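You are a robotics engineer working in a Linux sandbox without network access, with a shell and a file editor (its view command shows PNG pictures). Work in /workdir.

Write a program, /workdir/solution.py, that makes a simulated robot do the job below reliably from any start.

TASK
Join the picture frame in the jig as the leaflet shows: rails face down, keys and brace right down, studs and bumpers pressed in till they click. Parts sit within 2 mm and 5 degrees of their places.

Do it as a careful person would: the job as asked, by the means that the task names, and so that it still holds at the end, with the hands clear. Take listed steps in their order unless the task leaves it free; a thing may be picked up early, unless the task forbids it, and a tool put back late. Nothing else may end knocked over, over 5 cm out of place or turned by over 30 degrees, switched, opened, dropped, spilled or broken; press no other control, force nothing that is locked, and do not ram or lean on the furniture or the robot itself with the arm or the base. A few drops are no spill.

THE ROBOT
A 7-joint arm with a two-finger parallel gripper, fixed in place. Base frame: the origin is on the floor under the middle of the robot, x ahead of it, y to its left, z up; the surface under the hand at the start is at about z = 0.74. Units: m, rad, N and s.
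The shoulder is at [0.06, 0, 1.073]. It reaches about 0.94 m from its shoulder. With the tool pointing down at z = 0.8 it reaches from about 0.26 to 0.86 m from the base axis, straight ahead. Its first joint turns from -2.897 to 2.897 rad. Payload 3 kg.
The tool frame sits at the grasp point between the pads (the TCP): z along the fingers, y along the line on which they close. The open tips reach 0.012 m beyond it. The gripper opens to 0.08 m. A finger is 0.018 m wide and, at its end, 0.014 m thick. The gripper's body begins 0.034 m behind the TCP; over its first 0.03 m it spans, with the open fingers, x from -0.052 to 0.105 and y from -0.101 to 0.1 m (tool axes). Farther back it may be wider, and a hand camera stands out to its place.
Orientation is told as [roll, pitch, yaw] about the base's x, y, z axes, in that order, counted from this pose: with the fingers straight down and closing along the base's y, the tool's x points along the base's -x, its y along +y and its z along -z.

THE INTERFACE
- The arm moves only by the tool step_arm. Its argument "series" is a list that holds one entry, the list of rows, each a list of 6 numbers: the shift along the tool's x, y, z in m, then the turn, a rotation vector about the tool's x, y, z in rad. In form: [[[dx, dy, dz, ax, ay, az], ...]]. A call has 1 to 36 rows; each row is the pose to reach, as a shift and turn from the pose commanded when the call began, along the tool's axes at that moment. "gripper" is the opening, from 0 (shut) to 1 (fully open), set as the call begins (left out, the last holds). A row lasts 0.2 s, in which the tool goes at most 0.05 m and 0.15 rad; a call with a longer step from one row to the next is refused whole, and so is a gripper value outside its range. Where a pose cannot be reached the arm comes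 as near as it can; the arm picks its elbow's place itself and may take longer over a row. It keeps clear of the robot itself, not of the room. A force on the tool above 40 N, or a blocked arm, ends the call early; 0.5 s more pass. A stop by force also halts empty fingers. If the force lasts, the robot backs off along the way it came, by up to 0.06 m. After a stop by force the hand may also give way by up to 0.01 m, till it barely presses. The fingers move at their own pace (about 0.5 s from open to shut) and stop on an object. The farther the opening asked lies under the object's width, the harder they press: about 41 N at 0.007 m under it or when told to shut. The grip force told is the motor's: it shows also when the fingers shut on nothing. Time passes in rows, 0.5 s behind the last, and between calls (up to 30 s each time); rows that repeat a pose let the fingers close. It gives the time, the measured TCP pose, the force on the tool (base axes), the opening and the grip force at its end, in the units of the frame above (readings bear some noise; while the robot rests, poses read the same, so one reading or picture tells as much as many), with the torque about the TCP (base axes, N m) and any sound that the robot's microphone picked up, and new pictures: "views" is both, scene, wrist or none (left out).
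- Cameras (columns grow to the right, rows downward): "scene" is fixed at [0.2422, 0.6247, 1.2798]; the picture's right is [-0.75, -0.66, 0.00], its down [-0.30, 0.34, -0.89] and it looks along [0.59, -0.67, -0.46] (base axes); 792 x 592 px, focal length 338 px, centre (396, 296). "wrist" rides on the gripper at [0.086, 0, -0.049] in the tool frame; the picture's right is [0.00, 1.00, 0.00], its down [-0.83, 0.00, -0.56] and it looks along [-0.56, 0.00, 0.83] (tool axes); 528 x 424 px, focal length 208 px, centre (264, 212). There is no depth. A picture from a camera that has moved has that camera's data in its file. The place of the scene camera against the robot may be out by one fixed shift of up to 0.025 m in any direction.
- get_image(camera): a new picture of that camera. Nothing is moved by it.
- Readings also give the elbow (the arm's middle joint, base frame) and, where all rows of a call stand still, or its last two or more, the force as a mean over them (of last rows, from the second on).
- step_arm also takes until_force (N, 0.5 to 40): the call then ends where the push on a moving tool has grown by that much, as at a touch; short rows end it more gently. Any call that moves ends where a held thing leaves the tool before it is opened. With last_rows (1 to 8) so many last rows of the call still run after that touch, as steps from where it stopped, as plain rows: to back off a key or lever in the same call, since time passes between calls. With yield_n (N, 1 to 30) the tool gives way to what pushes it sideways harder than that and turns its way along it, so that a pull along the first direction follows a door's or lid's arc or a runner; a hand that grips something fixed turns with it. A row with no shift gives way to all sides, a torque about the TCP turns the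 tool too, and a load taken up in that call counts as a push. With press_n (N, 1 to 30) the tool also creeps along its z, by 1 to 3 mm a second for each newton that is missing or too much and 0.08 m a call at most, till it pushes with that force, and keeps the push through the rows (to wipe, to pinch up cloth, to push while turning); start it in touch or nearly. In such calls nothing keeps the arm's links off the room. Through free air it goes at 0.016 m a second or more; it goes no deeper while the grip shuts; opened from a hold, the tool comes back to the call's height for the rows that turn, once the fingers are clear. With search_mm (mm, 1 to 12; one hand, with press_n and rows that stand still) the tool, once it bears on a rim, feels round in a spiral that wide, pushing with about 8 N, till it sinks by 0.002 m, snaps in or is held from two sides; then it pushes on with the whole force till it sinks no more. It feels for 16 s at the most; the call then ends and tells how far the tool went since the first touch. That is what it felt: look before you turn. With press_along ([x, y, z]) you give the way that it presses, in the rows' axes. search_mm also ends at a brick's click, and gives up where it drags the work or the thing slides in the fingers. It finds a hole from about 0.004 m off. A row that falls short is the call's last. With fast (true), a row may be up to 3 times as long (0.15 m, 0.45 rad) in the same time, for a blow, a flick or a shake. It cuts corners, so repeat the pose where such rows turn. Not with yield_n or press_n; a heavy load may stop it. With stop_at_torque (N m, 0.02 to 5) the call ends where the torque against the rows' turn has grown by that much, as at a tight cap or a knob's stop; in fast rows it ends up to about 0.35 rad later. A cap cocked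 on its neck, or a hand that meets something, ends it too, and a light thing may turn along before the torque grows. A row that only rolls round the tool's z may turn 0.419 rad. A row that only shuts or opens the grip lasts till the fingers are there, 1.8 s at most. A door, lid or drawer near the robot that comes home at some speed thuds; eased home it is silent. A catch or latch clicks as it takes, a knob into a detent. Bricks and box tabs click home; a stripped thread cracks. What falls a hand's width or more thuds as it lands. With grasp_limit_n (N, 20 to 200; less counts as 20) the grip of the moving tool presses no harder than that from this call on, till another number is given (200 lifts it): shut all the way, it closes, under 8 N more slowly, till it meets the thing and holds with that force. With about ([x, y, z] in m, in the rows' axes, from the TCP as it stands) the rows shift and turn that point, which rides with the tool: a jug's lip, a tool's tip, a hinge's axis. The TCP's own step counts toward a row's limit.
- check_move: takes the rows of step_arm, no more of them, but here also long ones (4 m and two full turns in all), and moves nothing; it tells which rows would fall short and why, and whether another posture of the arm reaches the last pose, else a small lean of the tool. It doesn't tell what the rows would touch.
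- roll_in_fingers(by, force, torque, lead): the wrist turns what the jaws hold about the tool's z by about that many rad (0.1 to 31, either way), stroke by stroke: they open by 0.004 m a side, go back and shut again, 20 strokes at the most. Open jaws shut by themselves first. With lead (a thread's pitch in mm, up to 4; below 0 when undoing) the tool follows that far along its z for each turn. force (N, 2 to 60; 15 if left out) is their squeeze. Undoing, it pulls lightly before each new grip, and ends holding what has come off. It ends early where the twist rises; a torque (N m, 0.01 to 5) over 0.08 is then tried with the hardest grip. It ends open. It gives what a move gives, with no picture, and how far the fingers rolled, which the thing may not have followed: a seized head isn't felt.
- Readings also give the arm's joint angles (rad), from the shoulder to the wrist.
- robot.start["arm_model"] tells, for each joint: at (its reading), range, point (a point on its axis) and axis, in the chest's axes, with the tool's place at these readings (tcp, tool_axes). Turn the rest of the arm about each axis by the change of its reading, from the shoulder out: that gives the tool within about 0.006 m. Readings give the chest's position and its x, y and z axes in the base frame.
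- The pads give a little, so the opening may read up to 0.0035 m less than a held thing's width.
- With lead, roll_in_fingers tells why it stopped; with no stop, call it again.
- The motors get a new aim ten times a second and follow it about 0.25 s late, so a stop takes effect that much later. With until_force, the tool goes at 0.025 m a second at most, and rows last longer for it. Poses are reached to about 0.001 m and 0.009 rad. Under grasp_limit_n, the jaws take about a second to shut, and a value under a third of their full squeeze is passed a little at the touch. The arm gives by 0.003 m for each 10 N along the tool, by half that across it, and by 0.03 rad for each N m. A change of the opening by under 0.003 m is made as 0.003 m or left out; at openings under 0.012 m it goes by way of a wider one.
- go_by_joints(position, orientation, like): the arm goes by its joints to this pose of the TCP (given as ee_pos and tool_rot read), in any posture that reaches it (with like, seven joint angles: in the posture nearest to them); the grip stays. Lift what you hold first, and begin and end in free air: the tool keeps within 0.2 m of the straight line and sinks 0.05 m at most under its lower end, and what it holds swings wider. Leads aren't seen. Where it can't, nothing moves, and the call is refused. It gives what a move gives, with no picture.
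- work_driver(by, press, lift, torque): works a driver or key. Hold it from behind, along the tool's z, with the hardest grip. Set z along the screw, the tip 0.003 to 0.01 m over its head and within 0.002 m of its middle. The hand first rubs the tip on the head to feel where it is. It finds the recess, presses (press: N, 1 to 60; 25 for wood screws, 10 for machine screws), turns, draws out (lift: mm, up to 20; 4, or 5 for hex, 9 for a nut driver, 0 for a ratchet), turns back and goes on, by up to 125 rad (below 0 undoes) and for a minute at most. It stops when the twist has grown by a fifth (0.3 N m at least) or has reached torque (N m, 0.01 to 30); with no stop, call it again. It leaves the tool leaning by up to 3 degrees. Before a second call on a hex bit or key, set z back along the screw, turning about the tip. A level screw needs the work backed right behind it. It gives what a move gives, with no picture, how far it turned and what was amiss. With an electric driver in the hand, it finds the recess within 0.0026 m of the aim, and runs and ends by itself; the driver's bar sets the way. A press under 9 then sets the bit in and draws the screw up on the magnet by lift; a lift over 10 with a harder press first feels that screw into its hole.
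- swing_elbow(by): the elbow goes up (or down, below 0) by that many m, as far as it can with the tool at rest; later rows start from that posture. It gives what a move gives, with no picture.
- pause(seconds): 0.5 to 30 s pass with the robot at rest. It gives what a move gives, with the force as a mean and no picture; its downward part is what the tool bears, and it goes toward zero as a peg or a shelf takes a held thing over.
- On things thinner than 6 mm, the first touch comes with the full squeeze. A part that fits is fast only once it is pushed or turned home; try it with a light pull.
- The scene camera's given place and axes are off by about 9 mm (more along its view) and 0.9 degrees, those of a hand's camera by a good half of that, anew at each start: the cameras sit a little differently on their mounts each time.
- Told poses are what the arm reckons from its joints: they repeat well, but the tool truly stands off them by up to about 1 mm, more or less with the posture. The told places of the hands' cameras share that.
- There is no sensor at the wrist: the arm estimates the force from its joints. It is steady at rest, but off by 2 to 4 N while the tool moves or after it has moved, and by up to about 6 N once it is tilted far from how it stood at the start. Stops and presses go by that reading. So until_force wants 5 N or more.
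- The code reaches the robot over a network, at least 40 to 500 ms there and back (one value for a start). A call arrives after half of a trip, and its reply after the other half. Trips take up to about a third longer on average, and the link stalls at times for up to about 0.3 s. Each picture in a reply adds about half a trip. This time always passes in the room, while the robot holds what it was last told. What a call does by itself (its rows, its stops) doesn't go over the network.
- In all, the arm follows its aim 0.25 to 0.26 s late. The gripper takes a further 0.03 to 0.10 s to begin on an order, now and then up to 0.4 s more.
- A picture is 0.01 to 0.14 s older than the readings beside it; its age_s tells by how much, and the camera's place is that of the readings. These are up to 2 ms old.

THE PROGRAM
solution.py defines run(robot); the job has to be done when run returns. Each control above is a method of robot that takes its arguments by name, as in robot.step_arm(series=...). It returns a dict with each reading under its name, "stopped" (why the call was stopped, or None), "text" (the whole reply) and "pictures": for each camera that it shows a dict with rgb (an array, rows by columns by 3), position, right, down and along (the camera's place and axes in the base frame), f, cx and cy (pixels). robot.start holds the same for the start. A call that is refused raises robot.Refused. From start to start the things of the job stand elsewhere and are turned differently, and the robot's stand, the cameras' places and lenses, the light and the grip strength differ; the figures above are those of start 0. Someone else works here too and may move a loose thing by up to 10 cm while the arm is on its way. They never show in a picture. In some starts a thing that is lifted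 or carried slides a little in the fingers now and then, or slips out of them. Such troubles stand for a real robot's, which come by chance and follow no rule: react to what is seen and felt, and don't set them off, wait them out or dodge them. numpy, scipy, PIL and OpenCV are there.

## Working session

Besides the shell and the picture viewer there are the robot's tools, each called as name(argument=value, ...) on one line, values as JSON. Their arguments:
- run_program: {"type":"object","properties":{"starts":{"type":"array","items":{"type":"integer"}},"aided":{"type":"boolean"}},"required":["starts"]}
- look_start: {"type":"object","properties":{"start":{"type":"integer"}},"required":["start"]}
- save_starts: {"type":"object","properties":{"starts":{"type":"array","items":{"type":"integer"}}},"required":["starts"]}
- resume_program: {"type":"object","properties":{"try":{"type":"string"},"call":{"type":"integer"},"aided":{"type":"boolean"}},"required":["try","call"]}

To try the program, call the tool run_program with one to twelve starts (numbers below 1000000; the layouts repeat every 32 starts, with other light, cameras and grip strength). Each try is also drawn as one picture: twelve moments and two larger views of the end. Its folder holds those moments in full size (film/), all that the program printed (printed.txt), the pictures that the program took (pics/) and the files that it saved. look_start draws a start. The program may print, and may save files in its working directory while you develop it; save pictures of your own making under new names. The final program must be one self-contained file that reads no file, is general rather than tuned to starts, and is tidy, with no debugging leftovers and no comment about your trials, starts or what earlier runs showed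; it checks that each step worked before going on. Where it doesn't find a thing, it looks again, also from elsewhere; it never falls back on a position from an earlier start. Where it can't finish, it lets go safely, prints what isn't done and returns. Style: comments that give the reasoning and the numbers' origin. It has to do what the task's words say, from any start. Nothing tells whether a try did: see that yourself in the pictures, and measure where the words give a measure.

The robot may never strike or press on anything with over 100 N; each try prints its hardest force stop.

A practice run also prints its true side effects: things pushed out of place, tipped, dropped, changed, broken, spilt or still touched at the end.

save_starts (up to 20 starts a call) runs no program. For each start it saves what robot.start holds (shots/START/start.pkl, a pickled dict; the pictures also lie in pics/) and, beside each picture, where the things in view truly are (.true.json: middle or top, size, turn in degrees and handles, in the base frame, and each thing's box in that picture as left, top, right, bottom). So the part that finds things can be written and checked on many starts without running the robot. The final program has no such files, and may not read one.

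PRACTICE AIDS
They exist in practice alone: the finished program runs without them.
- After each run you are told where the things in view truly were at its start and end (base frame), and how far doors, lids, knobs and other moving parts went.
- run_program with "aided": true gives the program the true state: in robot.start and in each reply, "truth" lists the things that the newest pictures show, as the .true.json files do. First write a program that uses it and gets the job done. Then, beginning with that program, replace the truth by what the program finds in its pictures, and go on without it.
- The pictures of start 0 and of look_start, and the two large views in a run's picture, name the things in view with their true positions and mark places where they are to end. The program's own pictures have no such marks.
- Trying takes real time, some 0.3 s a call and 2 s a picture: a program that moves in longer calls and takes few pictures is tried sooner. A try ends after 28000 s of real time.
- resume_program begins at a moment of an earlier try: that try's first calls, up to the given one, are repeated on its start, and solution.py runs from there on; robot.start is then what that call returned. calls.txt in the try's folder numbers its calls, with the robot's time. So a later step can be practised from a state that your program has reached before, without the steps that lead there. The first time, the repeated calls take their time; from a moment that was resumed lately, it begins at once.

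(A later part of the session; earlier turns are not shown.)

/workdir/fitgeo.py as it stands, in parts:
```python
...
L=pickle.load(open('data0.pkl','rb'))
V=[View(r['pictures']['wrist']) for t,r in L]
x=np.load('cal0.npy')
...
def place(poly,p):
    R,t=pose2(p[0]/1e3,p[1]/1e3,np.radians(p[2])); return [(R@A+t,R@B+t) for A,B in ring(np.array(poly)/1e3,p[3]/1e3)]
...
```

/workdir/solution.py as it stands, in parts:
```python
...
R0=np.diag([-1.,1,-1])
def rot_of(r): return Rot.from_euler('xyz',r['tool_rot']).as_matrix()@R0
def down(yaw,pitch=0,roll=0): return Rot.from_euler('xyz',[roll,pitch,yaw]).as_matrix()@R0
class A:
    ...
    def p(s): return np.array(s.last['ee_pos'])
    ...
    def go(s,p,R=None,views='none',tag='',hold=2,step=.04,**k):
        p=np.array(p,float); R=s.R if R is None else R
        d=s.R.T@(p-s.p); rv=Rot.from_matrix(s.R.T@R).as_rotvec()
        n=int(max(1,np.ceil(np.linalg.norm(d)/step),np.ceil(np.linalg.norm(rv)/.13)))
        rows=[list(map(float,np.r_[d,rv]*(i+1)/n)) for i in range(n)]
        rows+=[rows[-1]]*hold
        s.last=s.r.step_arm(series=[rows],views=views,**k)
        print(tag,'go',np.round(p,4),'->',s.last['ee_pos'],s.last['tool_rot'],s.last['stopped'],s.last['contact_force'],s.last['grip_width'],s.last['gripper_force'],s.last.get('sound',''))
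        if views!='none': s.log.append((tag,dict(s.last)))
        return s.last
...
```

```bash
mkdir -p /workdir/src; cd /workdir; cat > src/a_shapes.py <<'E'
"""Joins the picture frame in the jig, in the leaflet's order: long rails, short rails,
keys, brace, studs, bumpers.

Lengths are in mm.  Once the jig is found, all poses are 4x4 matrices in the jig's frame:
origin under its middle on the green board, x along its long side, y away from the robot.
"""
import itertools

import cv2
import numpy as np
from scipy import ndimage
from scipy.spatial.transform import Rotation

PI = np.pi
UP = np.array([0.0, 0.0, 1.0])


# ---------------------------------------------------------------- poses

def pose(x=0.0, y=0.0, z=0.0, turn=(0.0, 0.0, 0.0)):
    T = np.eye(4)
    T[:3, :3] = cv2.Rodrigues(np.array(turn, float))[0]
    T[:3, 3] = x, y, z
    return T


def flat(x, y, z, yaw):
    return pose(x, y, z, (0, 0, yaw))


def pitched(angle):
    return pose(turn=(0, angle, 0))


def twist(T):
    """Shift and rotation vector of a pose."""
    return np.r_[T[:3, 3], Rotation.from_matrix(T[:3, :3]).as_rotvec()]


def untwist(t):
    return pose(*t[:3], t[3:6])


inv = np.linalg.inv


def apply(T, points):
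    return np.asarray(points, float) @ T[:3, :3].T + T[:3, 3]


def raised(T, dz):
    return pose(z=dz) @ T


def heading(T):
    return np.arctan2(T[1, 0], T[0, 0])


def apart(A, B):
    """Horizontal distance between two poses."""
    return np.hypot(*(A[:2, 3] - B[:2, 3]))


def wrap(angle, low=-PI):
    return (angle - low) % (2 * PI) + low


def ramp(value, zero, one):
    return np.clip((value - zero) / (one - zero), 0, 1)


# ---------------------------------------------------------------- the parts

class Shape:
    """A union of prisms (anticlockwise outline, lower z, upper z) with points along its edges."""

    def __init__(self, prisms, holes=(), spacing=1.5):
        self.prisms = [(np.array(o, float), z0, z1) for o, z0, z1 in prisms]
        self.holes = list(holes)
        self.corners = [np.vstack([np.c_[o, np.full(len(o), z)] for z in (z0, z1)])
                        for o, z0, z1 in self.prisms]
        self.vertices = np.vstack(self.corners)
        rows = []
        for k, (outline, z0, z1) in enumerate(self.prisms):
            rows += self._edge_rows(outline, z0, z1, spacing, k == 0)
        for x, y in self.holes:
            rows += [r for r in self._edge_rows(circle(HOLE_R, 16)[::-1] + (x, y), -9, 0, 9, True)
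                     if r[-1]]
        # Each point has its tangent, the normals of the two faces that meet there, and the
        # way across the second face.  `rim` marks the outline of the top face.
        self.points, self.tangents, self.normal, self.other, self.across, self.rim = (
            np.array(column) for column in zip(*rows))

    @staticmethod
    def _edge_rows(outline, z0, z1, spacing, is_top):
        ring = np.c_[outline, np.zeros(len(outline))]
        sides = np.roll(ring, -1, 0) - ring
        lengths = np.linalg.norm(sides, axis=1)
        normals = np.cross(sides / lengths[:, None], UP)
        rows = []
        for i, (start, side, length) in enumerate(zip(ring, sides, lengths)):
            # Long straight sides get fewer points, so that the short ones count in a fit.
            count = int(np.clip(length / spacing - 1, 1, 6 + length / 6))
            for s in np.arange(1, count + 1) / (count + 1):
                for z, sign in ((z1, 1), (z0, -1)):
                    rows.append((start + s * side + z * UP, side / length, sign * UP, normals[i],
                                 -sign * (z1 - z0) * UP, is_top and sign > 0))
            count = int(np.clip((z1 - z0) / spacing - 1, 1, 5))
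            for s in np.arange(1, count + 1) / (count + 1):
                rows.append((start + (z0 + s * (z1 - z0)) * UP, UP, normals[i - 1], normals[i],
                             0 * UP, False))
        return rows

    def contains(self, points):
        found = np.zeros(points.shape[:-1], bool)
        for outline, z0, z1 in self.prisms:
            level = (points[..., 2] > z0) & (points[..., 2] < z1)
            x, y = points[level][:, :1], points[level][:, 1:2]
            (ax, ay), (bx, by) = outline.T, np.roll(outline, 1, 0).T
            crossed = ((ay > y) != (by > y)) & (x < ax + (y - ay) * (bx - ax) / (by - ay + 1e-12))
            found[level] |= crossed.sum(1) % 2 == 1
        return found


def circle(radius, count=20):
    angles = np.arange(count) * 2 * PI / count
    return radius * np.c_[np.cos(angles), np.sin(angles)]


def oblong(length, width, x=0.0, y=0.0):
    return np.array([(1, -1), (1, 1), (-1, 1), (-1, -1)]) * (length / 2, width / 2) + (x, y)


def rail_shape(half, brace_pocket, holes):
    """Back up, y toward the middle of the frame: a back of 27 x 14 on a face of 32 x 7."""
    along, inward = np.array([-1, 1]) / 2 ** 0.5, np.array([-1, -1]) / 2 ** 0.5
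    neck = np.array([half - 16, 2.5])
    right = [(half, -13.5), neck - 3.3 * along, neck - 5.83 * along + 10.3 * inward,
             neck + 5.83 * along + 10.3 * inward, neck + 3.3 * along, (half - 27, 13.5)]
    if brace_pocket:
        right += [(6.35, 13.5), (9.35, 0.7)]
    right = np.array(right)
    face = [(half, -13.5), (half - 32, 18.5), (32 - half, 18.5), (-half, -13.5)]
    return Shape([(np.vstack([right, right[::-1] * (-1, 1)]), -14, 0), (face, -21, -14)], holes)


def corner_outline(sx, sy):
    outline = np.array([(127.4, 97.4), (75.4, 97.4), (75.4, 87.4), (117.4, 87.4), (117.4, 45.4),
                        (127.4, 45.4)]) * (sx, sy)
    return outline[::sx * sy]


# Sizes as measured in calibrated hand-camera pictures.  A part's origin is the middle of the
# face that ends up on top.
HOLE_R = 3.1
BRACE_END = np.array([(57.6, -11), (57.6, -6.05), (70.5, -9.05), (70.5, 9.05), (57.6, 6.05),
                      (57.6, 11)])
SHAPES = {
    "bottom rail": rail_shape(115, True, [(-62, 0), (62, 0)]),
    "plain rail": rail_shape(115, True, []),
    "short rail": rail_shape(85, False, [(0, 0)]),
    "key": Shape([([(10, -5.5), (10, 5.5), (0, 3), (-10, 5.5), (-10, -5.5), (0, -3)], -14, 0)]),
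    "brace": Shape([(np.vstack([BRACE_END, -BRACE_END]), -14, 0)]),
    "stud": Shape([(circle(8), -8, 0), (circle(4.5), -13, -8), (circle(8), -16, -13),
                   (circle(2.9, 12), -25, -16)]),
    "bumper": Shape([(circle(9), -12, 0), (circle(2.9, 12), -21, -12)]),
}
CORNER_SIGNS = [(-1, -1), (1, -1), (1, 1), (-1, 1)]
CORNERS = [Shape([(corner_outline(*signs), 12, 21)], spacing=3) for signs in CORNER_SIGNS]

# Heights over the green board.
TABLE_Z, PLATE_Z, CORNER_Z, FRAME_Z, HOLDER_Z, KEY_BLOCK_Z = -9.0, 12.0, 21.0, 33.0, 14.0, 12.0
# What is fixed, as (length, width, x, y, top), the lower first.
BOARD = (880, 330, 0, 20, 0.0)
HOLDERS = [(90, 36, 235, -90, HOLDER_Z), (90, 36, -240, -90, HOLDER_Z)]
KEY_BLOCK = (60, 190, 385, -20, KEY_BLOCK_Z)
FIXTURES = [BOARD, (270, 210, 0, 0, PLATE_Z), KEY_BLOCK] + HOLDERS


def ground(x, y):
    """Height of the fixed surface at a point."""
    return max([top for length, width, cx, cy, top in FIXTURES
                if abs(x - cx) < length / 2 and abs(y - cy) < width / 2], default=TABLE_Z)


def hand_boxes(opening):
    """Lower and upper corners of boxes round the fingers, in the tool's frame."""
    boxes = []
    for side in (-1, 1):
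        for x, inner, outer, z0, z1 in ((9, 0, 14.5, -6, 12.3), (10, 4, 21, -16, -6),
                                        (10.5, 4, 27, -40, -16)):
            y0, y1 = sorted((side * (opening / 2 + inner), side * (opening / 2 + outer)))
            boxes.append(((-x, y0, z0), (x, y1, z1)))
    return np.array(boxes + [((-24, -101, -100), (24, 101, -34))], float)


def box_corners(low, high):
    return np.array(list(itertools.product(*zip(low, high))), float)
E
cat > src/b_view.py <<'E'


# ---------------------------------------------------------------- pictures

def camera_pose(picture):
    """The told pose of a picture's camera in the base frame."""
    u, _, v = np.linalg.svd(np.array([picture["right"], picture["down"], picture["along"]]).T)
    T = pose(*1e3 * np.array(picture["position"]))
    T[:3, :3] = u @ v
    return T


class View:
    """A picture with the pose of its camera and, for the hand's camera, of the tool."""

    def __init__(self, picture, camera, tool=None, opening=80.0, grey=None):
        self.rgb = np.asarray(picture["rgb"], np.float32)
        self.f = picture["f"]
        self.centre = np.array([picture["cx"], picture["cy"]]) - 0.5
        self.size = np.array(self.rgb.shape[1::-1])
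        self.camera, self.tool, self.opening = camera, tool, opening
        self.grey = np.ones(3) if grey is None else grey
        self.load = None
        self._maps = {}

    @property
    def eye(self):
        return self.camera[:3, 3]

    def project(self, points):
        q = (points - self.eye) @ self.camera[:3, :3]
        return self.centre + self.f * q[..., :2] / np.maximum(q[..., 2:], 1.0)

    def on_plane(self, pixel, z):
        ray = self.camera[:3, :3] @ np.r_[(pixel - self.centre) / self.f, 1]
        return self.eye + ray * (z - self.eye[2]) / min(ray[2], -1e-3)

    def sees(self, points, border=4):
        """Which points lie in the picture and are not behind the hand."""
        uv = self.project(points)
        seen = np.all((uv > border) & (uv < self.size - 1 - border), -1)
        seen &= (points - self.eye) @ self.camera[:3, 2] > 15
        if self.tool is not None:
            start = apply(inv(self.tool), self.eye)
            ray = apply(inv(self.tool), points) - start + 1e-9
            for low, high in hand_boxes(self.opening):
                a, b = (low - 1 - start) / ray, (high + 1 - start) / ray
                enter, leave = np.minimum(a, b).max(-1), np.maximum(a, b).min(-1)
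                seen &= (enter > leave) | (enter > 1) | (leave < 0)
        return seen

    def silhouette(self, shape, T, window=None, zoom=1):
        """The picture region that a part covers, in a window (left, top, width, height)."""
        left, top, width, height = window or (0, 0, *self.size)
        mask = np.zeros((height * zoom, width * zoom), np.uint8)
        for corners in shape.corners:
            uv = (self.project(apply(T, corners)) - (left, top) + 0.5) * zoom - 0.5
            uv = np.rint(np.clip(uv, -1e4, 1e4) * 16).astype(np.int32)
            n = len(uv) // 2
            if n >= 12 and len(shape.prisms[0][0]) == 20:
                cv2.fillConvexPoly(mask, cv2.convexHull(uv), 255, shift=4)
                continue
            for face in [uv[:n], uv[n:]] + [uv[[i, i - 1 if i else n - 1, (i - 1) % n + n, i + n]]
                                            for i in range(n)]:
                cv2.fillPoly(mask, [face], 255, shift=4)
        return cv2.resize(mask, (width, height), interpolation=cv2.INTER_AREA) / np.float32(255)

    def clear(self):
        """Mask of the pixels that neither the hand nor what it holds covers."""
        if "clear" not in self._maps:
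            mask = np.ones(self.rgb.shape[:2], np.uint8)
            if self.tool is not None:
                for low, high in hand_boxes(self.opening):
                    uv = self.project(apply(self.tool, box_corners(low - 1.5, high + 1.5)))
                    cv2.fillConvexPoly(mask, cv2.convexHull(np.int32(np.clip(uv, -1e4, 1e4))), 0)
            if self.load:
                mask[cv2.dilate(self.silhouette(*self.load), np.ones((9, 9))) > 0] = 0
            self._maps["clear"] = mask.astype(np.float32)
        return self._maps["clear"]

    def tints(self):
        """Log ratios red/green and blue/green, which shade hardly alters, and brightness."""
        if "tints" not in self._maps:
            r, g, b = cv2.split(np.log(cv2.GaussianBlur(self.rgb, (0, 0), 0.6)
                                       / np.float32(self.grey) + 6))
            self._maps["tints"] = r - g, b - g, g
        return self._maps["tints"]

    def colour(self, name):
        """How surely each pixel shows this material, from 0 to 1."""
        if name not in self._maps:
            red, blue, light = self.tints()
            if name == "red":
                sure = ramp(red, 0.55, 0.8) * ramp(blue, -0.9, -0.6)
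            self._maps[name] = np.float32(sure)
        return self._maps[name]

    def from_above(self, image, area, z, cell):
        """An image laid out on the plane at height z over (x0, y0, x1, y1), with its valid part."""
        x, y = np.meshgrid(np.arange(area[0], area[2], cell), np.arange(area[1], area[3], cell))
        points = np.dstack([x, y, np.full(x.shape, z)])
        uv = np.float32(self.project(points))
        valid = cv2.remap(self.clear(), uv, None, cv2.INTER_NEAREST)
        valid *= (points - self.eye) @ self.camera[:3, 2] > 15
        return cv2.remap(image, uv, None, cv2.INTER_LINEAR) * valid, valid

    def visible_edges(self, shape, T, rim_only, held=False):
        """Indices of the edge points of a part that show as single clean edges."""
        local_eye = apply(inv(T), self.eye)
        ray = local_eye - shape.points
        ray /= np.linalg.norm(ray, axis=1, keepdims=True)
        first, second = (ray * shape.normal).sum(1) > 0, (ray * shape.other).sum(1) > 0
        # Where both faces show, the second must be wide enough to tell its two edges apart.
        span = np.abs((np.cross(shape.across, shape.tangents) * ray).sum(1))
        span *= self.f / np.linalg.norm(local_eye - shape.points, axis=1)
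        good = (first != second) | (first & second & (span > 3.5))
        if rim_only:
            good &= shape.rim
        index = np.flatnonzero(good)
        index = index[self.sees(apply(T, shape.points[index]))]
        if self.load and not held:
            u, v = np.int32(np.rint(self.project(apply(T, shape.points[index])))).T
            index = index[self.clear()[v, u] > 0]
        if not rim_only:
            start = shape.points[index] + 0.2 * (shape.normal[index] + shape.other[index])
            march = start[:, None] + ray[index, None] * np.array([1, 2.5, 5, 8, 12, 17, 24])[:, None]
            index = index[~shape.contains(march).any(1)]
        return index

    def find_edges(self, points, tangents, reach):
        """The strongest colour step within `reach` pixels across each projected edge point.

        Returns where it lies, the edge's normal in the picture, and a weight (0: no edge).
        """
        uv = self.project(points)
        along = self.project(points + 0.1 * tangents) - uv
        along /= np.linalg.norm(along, axis=1, keepdims=True) + 1e-12
        normal = along[:, ::-1] * (1, -1)
        steps = np.arange(-reach - 1.5, reach + 1.51, 0.25)
        line = uv[:, None] + steps[:, None] * normal[:, None]
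        profile = sum(cv2.remap(self.rgb, np.float32(line + k * along[:, None]), None,
                                cv2.INTER_CUBIC, borderMode=cv2.BORDER_REPLICATE)
                      for k in (-1, 0, 1)) / 3
        slope = 4 * np.linalg.norm(ndimage.gaussian_filter1d(profile, 2.0, axis=1, order=1), axis=2)
        peak = (slope >= np.roll(slope, 1, 1)) & (slope >= np.roll(slope, -1, 1))
        peak &= np.abs(steps) <= reach
        best = np.argmax(peak * slope * np.exp(-0.5 * (steps / reach) ** 2), 1).clip(1, len(steps) - 2)
        row = np.arange(len(best))
        a, b, c = slope[row, best - 1], slope[row, best], slope[row, best + 1]
        offset = steps[best] + 0.125 * (a - c) / np.minimum(a - 2 * b + c, -1e-6)
        contrast = b / (profile[row, best].max(1) + 30)
        weight = peak[row, best] * ramp(contrast, 0.025, 0.08)
        return uv + offset[:, None] * normal, normal, weight


def settle(misfit, weight, start, prior, spread, scale, rounds=4):
    """Gauss-Newton on misfit(x), in pixels, heedless of points far more than `scale` off.

    `spread` tells how far each unknown may be expected to lie from `prior`.
    """
    x = start.copy()
    for _ in range(rounds):
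        r = misfit(x)
        steps = np.minimum(spread, 1.0) * 1e-3
        J = np.array([(misfit(x + step) - r) / step.sum() for step in np.diag(steps)]).T
        # Neighbouring points share their errors, so each counts as good to one pixel only.
        w = weight / (1 + (r / scale) ** 2)
        H = J.T @ (J * w[:, None]) + np.diag(spread ** -2.0)
        x -= np.linalg.solve(H, J.T @ (w * r) + (x - prior) / spread ** 2)
    return x


def fit_edges(shape, T, views, spread, reaches=(3, 2, 1.5), rim_only=True, held=False,
              prior=None, select=None):
    """Moves a part's pose till its edges lie on those in the views.

    `spread` is the doubt about the prior pose along and about the part's own axes.  Returns
    the pose, the share of its visible edge points that were found, and their number.
    """
    prior = T if prior is None else prior
    x, spread = twist(inv(prior) @ T), np.array(spread, float)
    for reach in reaches:
        seen = []
        for view in views:
            index = view.visible_edges(shape, T, rim_only, held)
            if select is not None:
                index = index[select[index]]
            if len(index):
                seen.append((view, shape.points[index], *view.find_edges(
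                    apply(T, shape.points[index]), shape.tangents[index] @ T[:3, :3].T, reach)))
        if not seen:
            return T, 0.0, 0

        def misfit(x):
            moved = prior @ untwist(x)
            return np.concatenate([((view.project(apply(moved, points)) - uv) * normal).sum(1)
                                   for view, points, uv, normal, _ in seen])

        weight = np.concatenate([s[-1] for s in seen])
        x = settle(misfit, weight, x, np.zeros(6), spread, reach / 3)
        T = prior @ untwist(x)
    return T, np.mean((np.abs(misfit(x)) < 1) & (weight > 0.2)), len(weight)


def match_outline(image, valid, outlines, area, cell, angles, rim):
    """Best fit of outlines, surrounded by `rim` mm of something else, for every place.

    Returns the score, 1 at most, and its angle, as maps like `image`.
    """
    radius = int((max(np.linalg.norm(o, axis=1).max() for o in outlines) + rim) / cell) + 2
    signed = np.float32((image - 0.5) * valid)
    best, best_angle = np.full(image.shape, -1, np.float32), np.zeros(image.shape)
    brush = cv2.getStructuringElement(cv2.MORPH_ELLIPSE, (2 * int(rim / cell) + 1,) * 2)
    for angle in angles:
        inside = np.zeros((2 * radius + 1,) * 2, np.uint8)
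        turn = flat(0, 0, 0, angle)[:2, :2]
        cv2.fillPoly(inside, [np.int32((o @ turn.T / cell + radius) * 16) for o in outlines], 1,
                     shift=4)
        around = cv2.dilate(inside, brush) - inside
        kernel = np.float32(inside / inside.sum() - around / around.sum())
        score = cv2.filter2D(signed, -1, kernel, borderType=cv2.BORDER_CONSTANT)
        best_angle[score > best] = angle
        best = np.maximum(best, score)
    return best, best_angle
E
cat > src/c_arm.py <<'E'


# ---------------------------------------------------------------- the arm

FINGERS_DOWN = np.diag([-1.0, 1.0, -1.0, 1.0])
TIP = 12.3          # the fingertips lie this far beyond the TCP
# The last joint's range, less a margin, as the hand's heading off the arm's own direction.
YAW_RANGE = (-1.9, 3.5)
STRETCH = 706.0     # shoulder to wrist; the arm is straight at 719


def hand(x, y, z, yaw, tilt=0.0):
    """Tool pose with the camera behind as seen along `yaw`; a positive tilt lifts the camera."""
    return flat(x, y, z, yaw) @ pitched(tilt) @ FINGERS_DOWN


def yaw_of(tool):
    return np.arctan2(-tool[0, 1], tool[1, 1])


class Arm:
    """The robot's controls in the working frame."""

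    def __init__(self, robot):
        self.robot, self.reply = robot, robot.start
        self.base = np.eye(4)
        self.grey = None
        model = robot.start["arm_model"]
        self._shoulder = 1e3 * (np.array(model["point"][0]) + robot.start["chest position"])
        self.told_mount = inv(self.tool) @ camera_pose(robot.start["pictures"]["wrist"])
        self.mount_error = np.eye(4)
        self.load = None

    @property
    def tool(self):
        T = pose(*1e3 * np.array(self.reply["ee_pos"]))
        T[:3, :3] = Rotation.from_euler("xyz", self.reply["tool_rot"]).as_matrix()
        return self.base @ T @ FINGERS_DOWN

    @property
    def shoulder(self):
        return apply(self.base, self._shoulder)

    @property
    def opening(self):
        return 1e3 * self.reply["grip_width"]

    @property
    def stopped(self):
        return self.reply["stopped"] or ""

    @property
    def mount(self):
        return self.told_mount @ self.mount_error

    def view(self):
        """The hand camera's picture of the last reply, or a new one."""
        pictures = self.reply.get("pictures") or self.robot.get_image(camera="wrist")["pictures"]
        told = self.base @ camera_pose(pictures["wrist"])
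        view = View(pictures["wrist"], told @ self.mount_error, told @ inv(self.told_mount),
                    self.opening, self.grey)
        if self.load:
            view.load = self.load[0], view.tool @ self.load[1]
        return view

    def bearing(self, point):
        x, y = np.subtract(point[:2], self.shoulder[:2])
        return np.arctan2(y, x)

    def wrist_yaw(self, tool):
        """The hand's heading off the arm's direction, cut in the middle of what it can't reach."""
        return wrap(yaw_of(tool) - self.bearing(tool[:3, 3]), np.mean(YAW_RANGE) - PI)

    def stretch(self, tool):
        """Shoulder to wrist, which is 207 behind the TCP and 88 beside the tool's axis."""
        way = self.shoulder - apply(tool, (0, 0, -207))
        along = way @ tool[:3, 2]
        return np.hypot(along, np.sqrt(way @ way - along ** 2) - 88)

    def reaches(self, tool):
        return self.stretch(tool) < STRETCH and YAW_RANGE[0] < self.wrist_yaw(tool) < YAW_RANGE[1]

    def run(self, poses, opening=None, look=False, **options):
        """Goes through poses, one a row.  Rows count from the measured pose, which takes out
        the arm's standing error."""
        if opening is not None:
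            options["gripper"] = float(np.clip(opening / 80, 0, 1))
        start = inv(self.tool)
        rows = [(twist(start @ T) * (1e-3, 1e-3, 1e-3, 1, 1, 1)).tolist() for T in poses]
        self.reply = self.robot.step_arm(series=[rows], views="wrist" if look else "none", **options)
        note("  run", len(rows), twist(poses[-1])[:3], "->", twist(self.tool)[:3], self.reply["contact_force"], round(self.opening, 1), options, self.stopped[:60], [(k, v) for k, v in self.reply.items() if k not in STD])  #D

    def line(self, start, goal, step):
        """Poses from start to goal, turning the hand the way round that its joint allows."""
        way = goal[:3, 3] - start[:3, 3]
        yaw = (self.wrist_yaw(goal) - self.wrist_yaw(start)
               + wrap(self.bearing(goal[:3, 3]) - self.bearing(start[:3, 3])))
        lean = twist(inv(flat(0, 0, 0, yaw) @ start) @ goal)[3:]
        count = int(max(np.linalg.norm(way) / step, (abs(yaw) + np.linalg.norm(lean)) / 0.13)) + 1
        poses = []
        for s in np.arange(1, count + 1) / count:
            T = flat(0, 0, 0, s * yaw) @ start @ pose(turn=s * lean)
            T[:3, 3] = start[:3, 3] + s * way
            poses.append(T)
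        return poses

    def move(self, *goals, step=40.0, rest=0, look=False, **options):
        """Moves straight from goal to goal, `step` mm a row.  False if it was stopped."""
        poses = [self.tool]
        for goal in goals:
            poses += self.line(poses[-1], goal, step)
        # A picture may be 0.14 s older than the readings: the arm has to be at rest by then.
        poses = poses[1:] + poses[-1:] * max(rest, 2 * look)
        while poses:
            # Calls are cut so that no row turns by more than half a turn from their start.
            turned = np.cumsum([np.linalg.norm(twist(inv(a) @ b)[3:])
                                for a, b in zip([self.tool] + poses, poses[:36])])
            count = int(np.sum(turned < 3.0))
            self.run(poses[:count], look=look and count == len(poses), **options)
            poses = poses[count:]
            if self.stopped:
                return False
        return True

    def travel(self, goal, height, **options):
        """Goes to a pose by way of a safe height of the TCP."""
        here = self.tool
        way = [raised(T, height - T[2, 3]) for T in (here, goal) if T[2, 3] < height - 1]
        return self.move(*way, goal, **options)

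    def camera_at(self, x, y, z, yaw, tilt=0.0):
        """Tool pose that puts the camera at a point, or as near to it as the arm reaches."""
        tool = hand(0, 0, 0, yaw, tilt)
        tool[:3, 3] = (x, y, z) - (tool @ self.mount)[:3, 3]
        bearing = self.bearing(tool[:3, 3])
        while self.stretch(tool) > STRETCH - 6:
            tool = pose(-5 * np.cos(bearing), -5 * np.sin(bearing)) @ tool
        return tool
E
cat > src/d_jig.py <<'E'


# ---------------------------------------------------------------- finding the jig

class Stuck(Exception):
    """The job can't go on."""


def spot_jig(view, z):
    """The likeliest pose of the jig's four red corners in a view, and its score."""
    area, cell = (-500, -1000, 1100, 1000), 4.0
    red, valid = view.from_above(view.colour("red"), area, z + CORNER_Z, cell)
    rows, columns = np.nonzero(red > 0.5)
    if len(rows) < 20:
        return 0.0, None
    r0, c0 = max(rows.min() - 60, 0), max(columns.min() - 60, 0)
    part = np.s_[r0:rows.max() + 60, c0:columns.max() + 60]
    score, angle = match_outline(red[part], valid[part], [c.prisms[0][0] for c in CORNERS], area,
                                 cell, np.radians(np.arange(0, 180, 3)), 16)
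    row, column = np.unravel_index(score.argmax(), score.shape)
    x, y = area[0] + cell * (column + c0), area[1] + cell * (row + r0)
    # The jig looks the same from both sides; the leaflet's reader stands where the robot does.
    yaw = angle[row, column]
    return score.max(), flat(x, y, z, yaw if np.sin(np.arctan2(y, x) - yaw) > 0 else yaw + PI)


def find_jig(arm):
    """Sets the working frame on the jig, to a few mm."""
    z = 740 - TABLE_Z
    scene = arm.robot.start["pictures"]["scene"]
    guesses = [spot_jig(view, z) for view in (arm.view(), View(scene, camera_pose(scene)))]
    spots = [T[:2, 3] for score, T in sorted(guesses, key=lambda g: -g[0]) if score > 0.15]
    spots += [640 * np.array([np.cos(a), np.sin(a)]) for a in (0, 0.7, -0.7, 1.4, -1.4)]
    for _ in range(10):
        if not spots:
            break
        spot = spots.pop(0)
        bearing = arm.bearing(spot)
        x, y = spot - 110 * np.array([np.cos(bearing), np.sin(bearing)])
        arm.travel(arm.camera_at(x, y, z + 290, bearing), z + 200, look=True, opening=80)
        score, T = spot_jig(arm.view(), z)
        note("jig", [g[0] for g in guesses], score)  #D
        if score > 0.2 and np.hypot(*(T[:2, 3] - spot)) > 80:
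            spots.insert(0, T[:2, 3])
        elif score > 0.4:
            arm.base = inv(T)
            return
    raise Stuck("the jig is not to be seen")


def calibrate(arm):
    """Finds the jig's exact pose and the camera's true seat from views of the red corners.

    Turning the hand between views shows the camera's sideways error, tilting it the rest.
    """
    views = []
    for x, y, z, yaw, tilt in ((0, -90, 235, 0, 0), (0, -20, 165, 0, 0.45), (-50, -60, 125, -0.8, 0),
                               (-120, -60, 110, -1.3, 0), (-50, -110, 110, 0.4, -0.2),
                               (50, -110, 110, -0.4, 0), (120, -60, 110, 1.3, 0), (50, -20, 150, 1.3, 0.4)):
        arm.travel(arm.camera_at(x, y, z, PI / 2 + yaw, tilt), 75, look=True)
        views.append(arm.view())
    return solve_calibration(arm, views)


def solve_calibration(arm, views):
    told = [view.camera @ inv(arm.mount_error) for view in views]
    # Unknowns: the camera's shift and turn on its mount, the jig's shift and turn, and how far
    # blur makes red spread beyond an outline.
    spread = np.array([6, 6, 6, 0.015, 0.015, 0.015, 20, 20, 10, 0.003, 0.003, 0.1, 0.3])
    x = np.zeros(13)

    def set_cameras(x):
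        for view, camera in zip(views, told):
            view.camera = inv(untwist(x[6:])) @ camera @ untwist(x)

    for count, reach in ((1, 8), (1, 4), (2, 8), (2, 4), (99, 16), (99, 10), (99, 5), (99, 3), (99, 2), (99, 1.5)):
        set_cameras(x)
        seen = []
        for view in views[:count]:
            for corner in CORNERS:
                index = view.visible_edges(corner, np.eye(4), True)
                # The inner faces are bevelled, and while the fit is coarse only outlines
                # against the background can be told from their neighbours.
                outer = (np.abs(corner.points[index, :2]) > (120, 90)).any(1)
                end = (np.abs(corner.points[index, :2]) < (75.5, 45.5)).any(1)
                hidden = ((view.eye - corner.points[index]) * corner.other[index]).sum(1) < 0
                keep = (outer | end) & (hidden | (reach < 2.5))
                if keep.any():
                    points = corner.points[index[keep]]
                    uv, normal, weight = view.find_edges(points, corner.tangents[index[keep]], reach)
                    out = view.project(points + corner.other[index[keep]]) - view.project(points)
                    normal *= np.sign((out * normal).sum(1, keepdims=True))
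                    if reach > 2.5:
                        red = [cv2.remap(view.colour("red"), np.float32(uv + k * normal)[None], None,
                                         cv2.INTER_LINEAR)[0] for k in (-2, 2)]
                        weight *= red[0] > red[1] + 0.3
                    seen.append((view, points, uv, normal, hidden[keep], weight))
        if not seen:
            return False

        def misfit(x):
            set_cameras(x)
            return np.concatenate([((view.project(points) - uv) * normal).sum(1) + x[12] * hidden
                                   for view, points, uv, normal, hidden, _ in seen])

        weight = np.concatenate([s[-1] for s in seen])
        x = settle(misfit, weight, x, np.zeros(13), spread, reach / 3)
    found = np.mean((np.abs(misfit(x)) < 1) & (weight > 0.2))
    arm.mount_error = untwist(x)
    arm.base = inv(untwist(x[6:])) @ arm.base
    plate = np.array([(px, py, PLATE_Z) for px in range(-60, 61, 10) for py in range(-40, 41, 10)])
    u, v = np.int32(views[0].project(plate)).T
    grey = np.median(views[0].rgb[v, u], 0)
    arm.grey = grey / grey[1]
    note("calib", x[:3], np.degrees(x[3:6]), "jig", twist(inv(arm.base))[:3], np.degrees(twist(inv(arm.base))[3:]), "bias", x[12], "found", found, len(weight), "rms", 1.48 * np.median(np.abs(misfit(x))), "grey", grey)  #D
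    return found > 0.6
E
cat > src/dev.py <<'E'


# ---- development harness
import pickle as _pickle, time as _time, traceback as _tb
STD = {'stopped','text','time_s','ee_pos','tool_rot','contact_force','ft_torque','grip_width','gripper_force','joint angles','elbow',"joints allow a turn about the tool's z of",'chest position','chest axes','pictures','truth','mean force'}
_LOG = []
_F = [None]
def _fmt(a):
    if isinstance(a, np.ndarray): return np.array2string(a, precision=2, suppress_small=True, max_line_width=300, separator=' ')
    if isinstance(a, (float, np.floating)): return '%.2f' % a
    if isinstance(a, list): return '[' + ' '.join(_fmt(b) for b in a) + ']'
    return str(a)
def note(*a):
    s = '#%d ' % len(_LOG) + ' '.join(_fmt(x) for x in a)
    if _F[0]: _F[0].write(s + '\n'); _F[0].flush()
    else: print(s)
class _Rec:
    def __init__(s, r):
        s._r = r; s.start = r.start; s.Refused = r.Refused
    def __getattr__(s, n):
        f = getattr(s._r, n)
        def g(**k):
            r = f(**k); d = dict(r)
            d['pictures'] = {c: {**p, 'rgb': cv2.imencode('.png', p['rgb'])[1]} for c, p in (r.get('pictures') or {}).items()}
            _LOG.append((n, k, d)); return r
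        return g
_run = run
def run(robot):
    _F[0] = open('notes.txt', 'w'); t = _time.process_time()
    try: _run(_Rec(robot))
    except Exception: note(_tb.format_exc()); print(_tb.format_exc()[-600:])
    finally:
        note('cpu', _time.process_time() - t)
        _pickle.dump((dict(robot.start), _LOG), open('log.pkl', 'wb'))
E
cat > src/x_collect.py <<'E'

def run(robot):
    arm = Arm(robot)
    find_jig(arm)
    calibrate(arm)
    T = {}
    def upd():
        for t in arm.reply.get('truth', []):
            c = apply(arm.base, 1e3 * np.array(t['centre']))
            if t['name'] in ('hanging stud', 'rubber bumper', 'dovetail key'): T[tuple(t['centre'])] = c
    keep = []
    for x, y in ((300, -60), (300, -270), (0, -270), (-300, -270), (-330, -60)):
        arm.travel(arm.camera_at(x, y, 230, PI / 2), 75, look=True); upd(); keep.append(('survey', len(_LOG)))
    for c in sorted(T.values(), key=lambda c: c[0]):
        if c[0] > 370 and abs(c[1]+45) > 10: continue
        arm.travel(arm.camera_at(c[0], c[1] - 10, 125, PI / 2), 63, look=True); keep.append(('above', len(_LOG)))
        arm.travel(arm.camera_at(c[0], c[1] - 86, 105, PI / 2), 56, look=True); keep.append(('oblique', len(_LOG)))
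    _pickle.dump((arm.base, arm.mount_error, arm.told_mount, arm.grey, keep), open('state.pkl', 'wb'))
E
cat src/a_shapes.py src/b_view.py src/c_arm.py src/d_jig.py src/x_collect.py src/dev.py > solution.py; python3 -c "import solution"
```

```text
(no output)
```

run_program(starts=[1,6], aided=true)

```text
start 1: the program ran to its end; ended at 59 s after 24 calls; force stops 0; side effects: none; picture: runs/008_start1/film.png
truly, at the start (base frame, m): bottom rail middle [0.183, 0.814, 0.759], turned 56.0 degrees; plain rail middle [0.268, 0.757, 0.759], turned 45.0 degrees; short rail middle [0.349, 0.733, 0.759], turned 45.0 degrees; short rail middle [0.671, 0.425, 0.759], turned 45.0 degrees; dovetail key middle [0.689, 0.173, 0.768], turned -45.0 degrees; dovetail key middle [0.725, 0.209, 0.768], turned -45.0 degrees; dovetail key middle [0.76, 0.244, 0.768], turned -45.0 degrees; dovetail key middle [0.795, 0.279, 0.768], turned -45.0 degrees; pine brace middle [0.735, 0.361, 0.756], turned -45.0 degrees; hanging stud middle [0.494, 0.312, 0.757], turned -77.0 degrees; rubber bumper middle [0.149, 0.603, 0.75], turned 73.0 degrees; hanging stud middle [0.603, 0.197, 0.757], turned 103.0 degrees; rubber bumper middle [0.219, 0.526, 0.75], turned -144.0 degrees
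truly, at the end (base frame, m): plain rail middle [0.268, 0.757, 0.759], turned 45.0 degrees; short rail middle [0.349, 0.733, 0.759], turned 45.0 degrees; short rail middle [0.671, 0.425, 0.759], turned 45.0 degrees; dovetail key middle [0.689, 0.173, 0.768], turned -45.0 degrees; dovetail key middle [0.725, 0.209, 0.768], turned -45.0 degrees; dovetail key middle [0.76, 0.244, 0.768], turned -45.0 degrees; dovetail key middle [0.795, 0.279, 0.768], turned -45.0 degrees; pine brace middle [0.735, 0.361, 0.756], turned -45.0 degrees; hanging stud middle [0.494, 0.312, 0.757], turned -77.0 degrees; hanging stud middle [0.603, 0.197, 0.757], turned 103.0 degrees; rubber bumper middle [0.219, 0.526, 0.75], turned -144.0 degrees; green work board middle [0.499, 0.527, 0.751], turned -45.0 degrees; corner jig middle [0.484, 0.513, 0.759], turned -45.0 degrees

start 6: the program ran to its end; ended at 58 s after 24 calls; force stops 0; side effects: none; picture: runs/008_start6/film.png
truly, at the start (base frame, m): bottom rail middle [0.635, 0.416, 0.759], turned 141.0 degrees; plain rail middle [0.625, 0.296, 0.759], turned 0.0 degrees; short rail middle [0.665, 0.221, 0.759], turned 0.0 degrees; short rail middle [0.698, -0.198, 0.759], turned 0.0 degrees; dovetail key middle [0.51, -0.415, 0.768], turned -90.0 degrees; dovetail key middle [0.56, -0.415, 0.768], turned -90.0 degrees; dovetail key middle [0.61, -0.415, 0.768], turned -90.0 degrees; dovetail key middle [0.66, -0.415, 0.768], turned -90.0 degrees; pine brace middle [0.756, -0.318, 0.756], turned 57.0 degrees; hanging stud middle [0.482, -0.233, 0.757], turned 168.0 degrees; rubber bumper middle [0.429, 0.229, 0.75], turned 24.0 degrees; hanging stud middle [0.531, -0.327, 0.757], turned 46.0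 degrees; rubber bumper middle [0.515, 0.185, 0.764], turned -90.0 degrees
truly, at the end (base frame, m): bottom rail middle [0.635, 0.416, 0.759], turned 141.0 degrees; plain rail middle [0.625, 0.296, 0.759], turned 0.0 degrees; short rail middle [0.665, 0.221, 0.759], turned 0.0 degrees; short rail middle [0.698, -0.198, 0.759], turned 0.0 degrees; dovetail key middle [0.51, -0.415, 0.768], turned -90.0 degrees; dovetail key middle [0.56, -0.415, 0.768], turned -90.0 degrees; dovetail key middle [0.61, -0.415, 0.768], turned -90.0 degrees; dovetail key middle [0.66, -0.415, 0.768], turned -90.0 degrees; pine brace middle [0.756, -0.318, 0.756], turned 57.0 degrees; hanging stud middle [0.482, -0.233, 0.757], turned 168.0 degrees; rubber bumper middle [0.429, 0.229, 0.75], turned 24.0 degrees; hanging stud middle [0.531, -0.327, 0.757], turned 46.0 degrees; rubber bumper middle [0.515, 0.185, 0.764], turned -90.0 degrees; green work board middle [0.625, -0.03, 0.751], turned -90.0 degrees; corner jig middle [0.605, -0.03, 0.759], turned -90.0 degrees
```

```bash
cd /workdir; for d in $(ls -d runs/* | tail -2); do grep -v "  run" $d/notes.txt; grep "  run" $d/notes.txt | grep -v "{}  \[\]" | cut -c1-250; done
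```

```text
#1 jig [0.73 0.52] 0.73
#9 calib [-5.39 -1.63  6.45] [-0.29  0.04 -0.16] jig [484.9  511.24 750.17] [  0.03  -0.08 -45.1 ] bias 0.46 found 0.99 575 rms 0.26 grey [130. 135. 134.]
#24 cpu 1.24
#1   run 13 [464.47 498.47 989.2 ] -> [464.2 497.5 989.2] [-0.70 0.20 0.30] 80.00 {'gripper': 1.0}  []
#1 jig [0.30 0.63] 0.62
#9 calib [ 3.39 -6.56 -2.35] [ 0.34  0.02 -0.05] jig [605.8  -28.44 750.96] [ -0.01  -0.06 -90.  ] bias 0.43 found 0.97 602 rms 0.24 grey [ 90. 109. 120.]
#24 cpu 1.20
#1   run 13 [571.6  -31.34 989.5 ] -> [571.3 -31.1 989.2] [-1.10 0.30 0.90] 79.90 {'gripper': 1.0}  []
#23   run 7 [390.76  36.53  77.25] -> [376.72  20.82  75.04] [1.20 -0.80 -0.40] 79.90 {}  [('out of reach, approached as far as the arm can', 'row 5 (row 5: joint 1, 2 at its end (1 is at the shoulder); short by 0.021 m and 0.0 rad)')]
```

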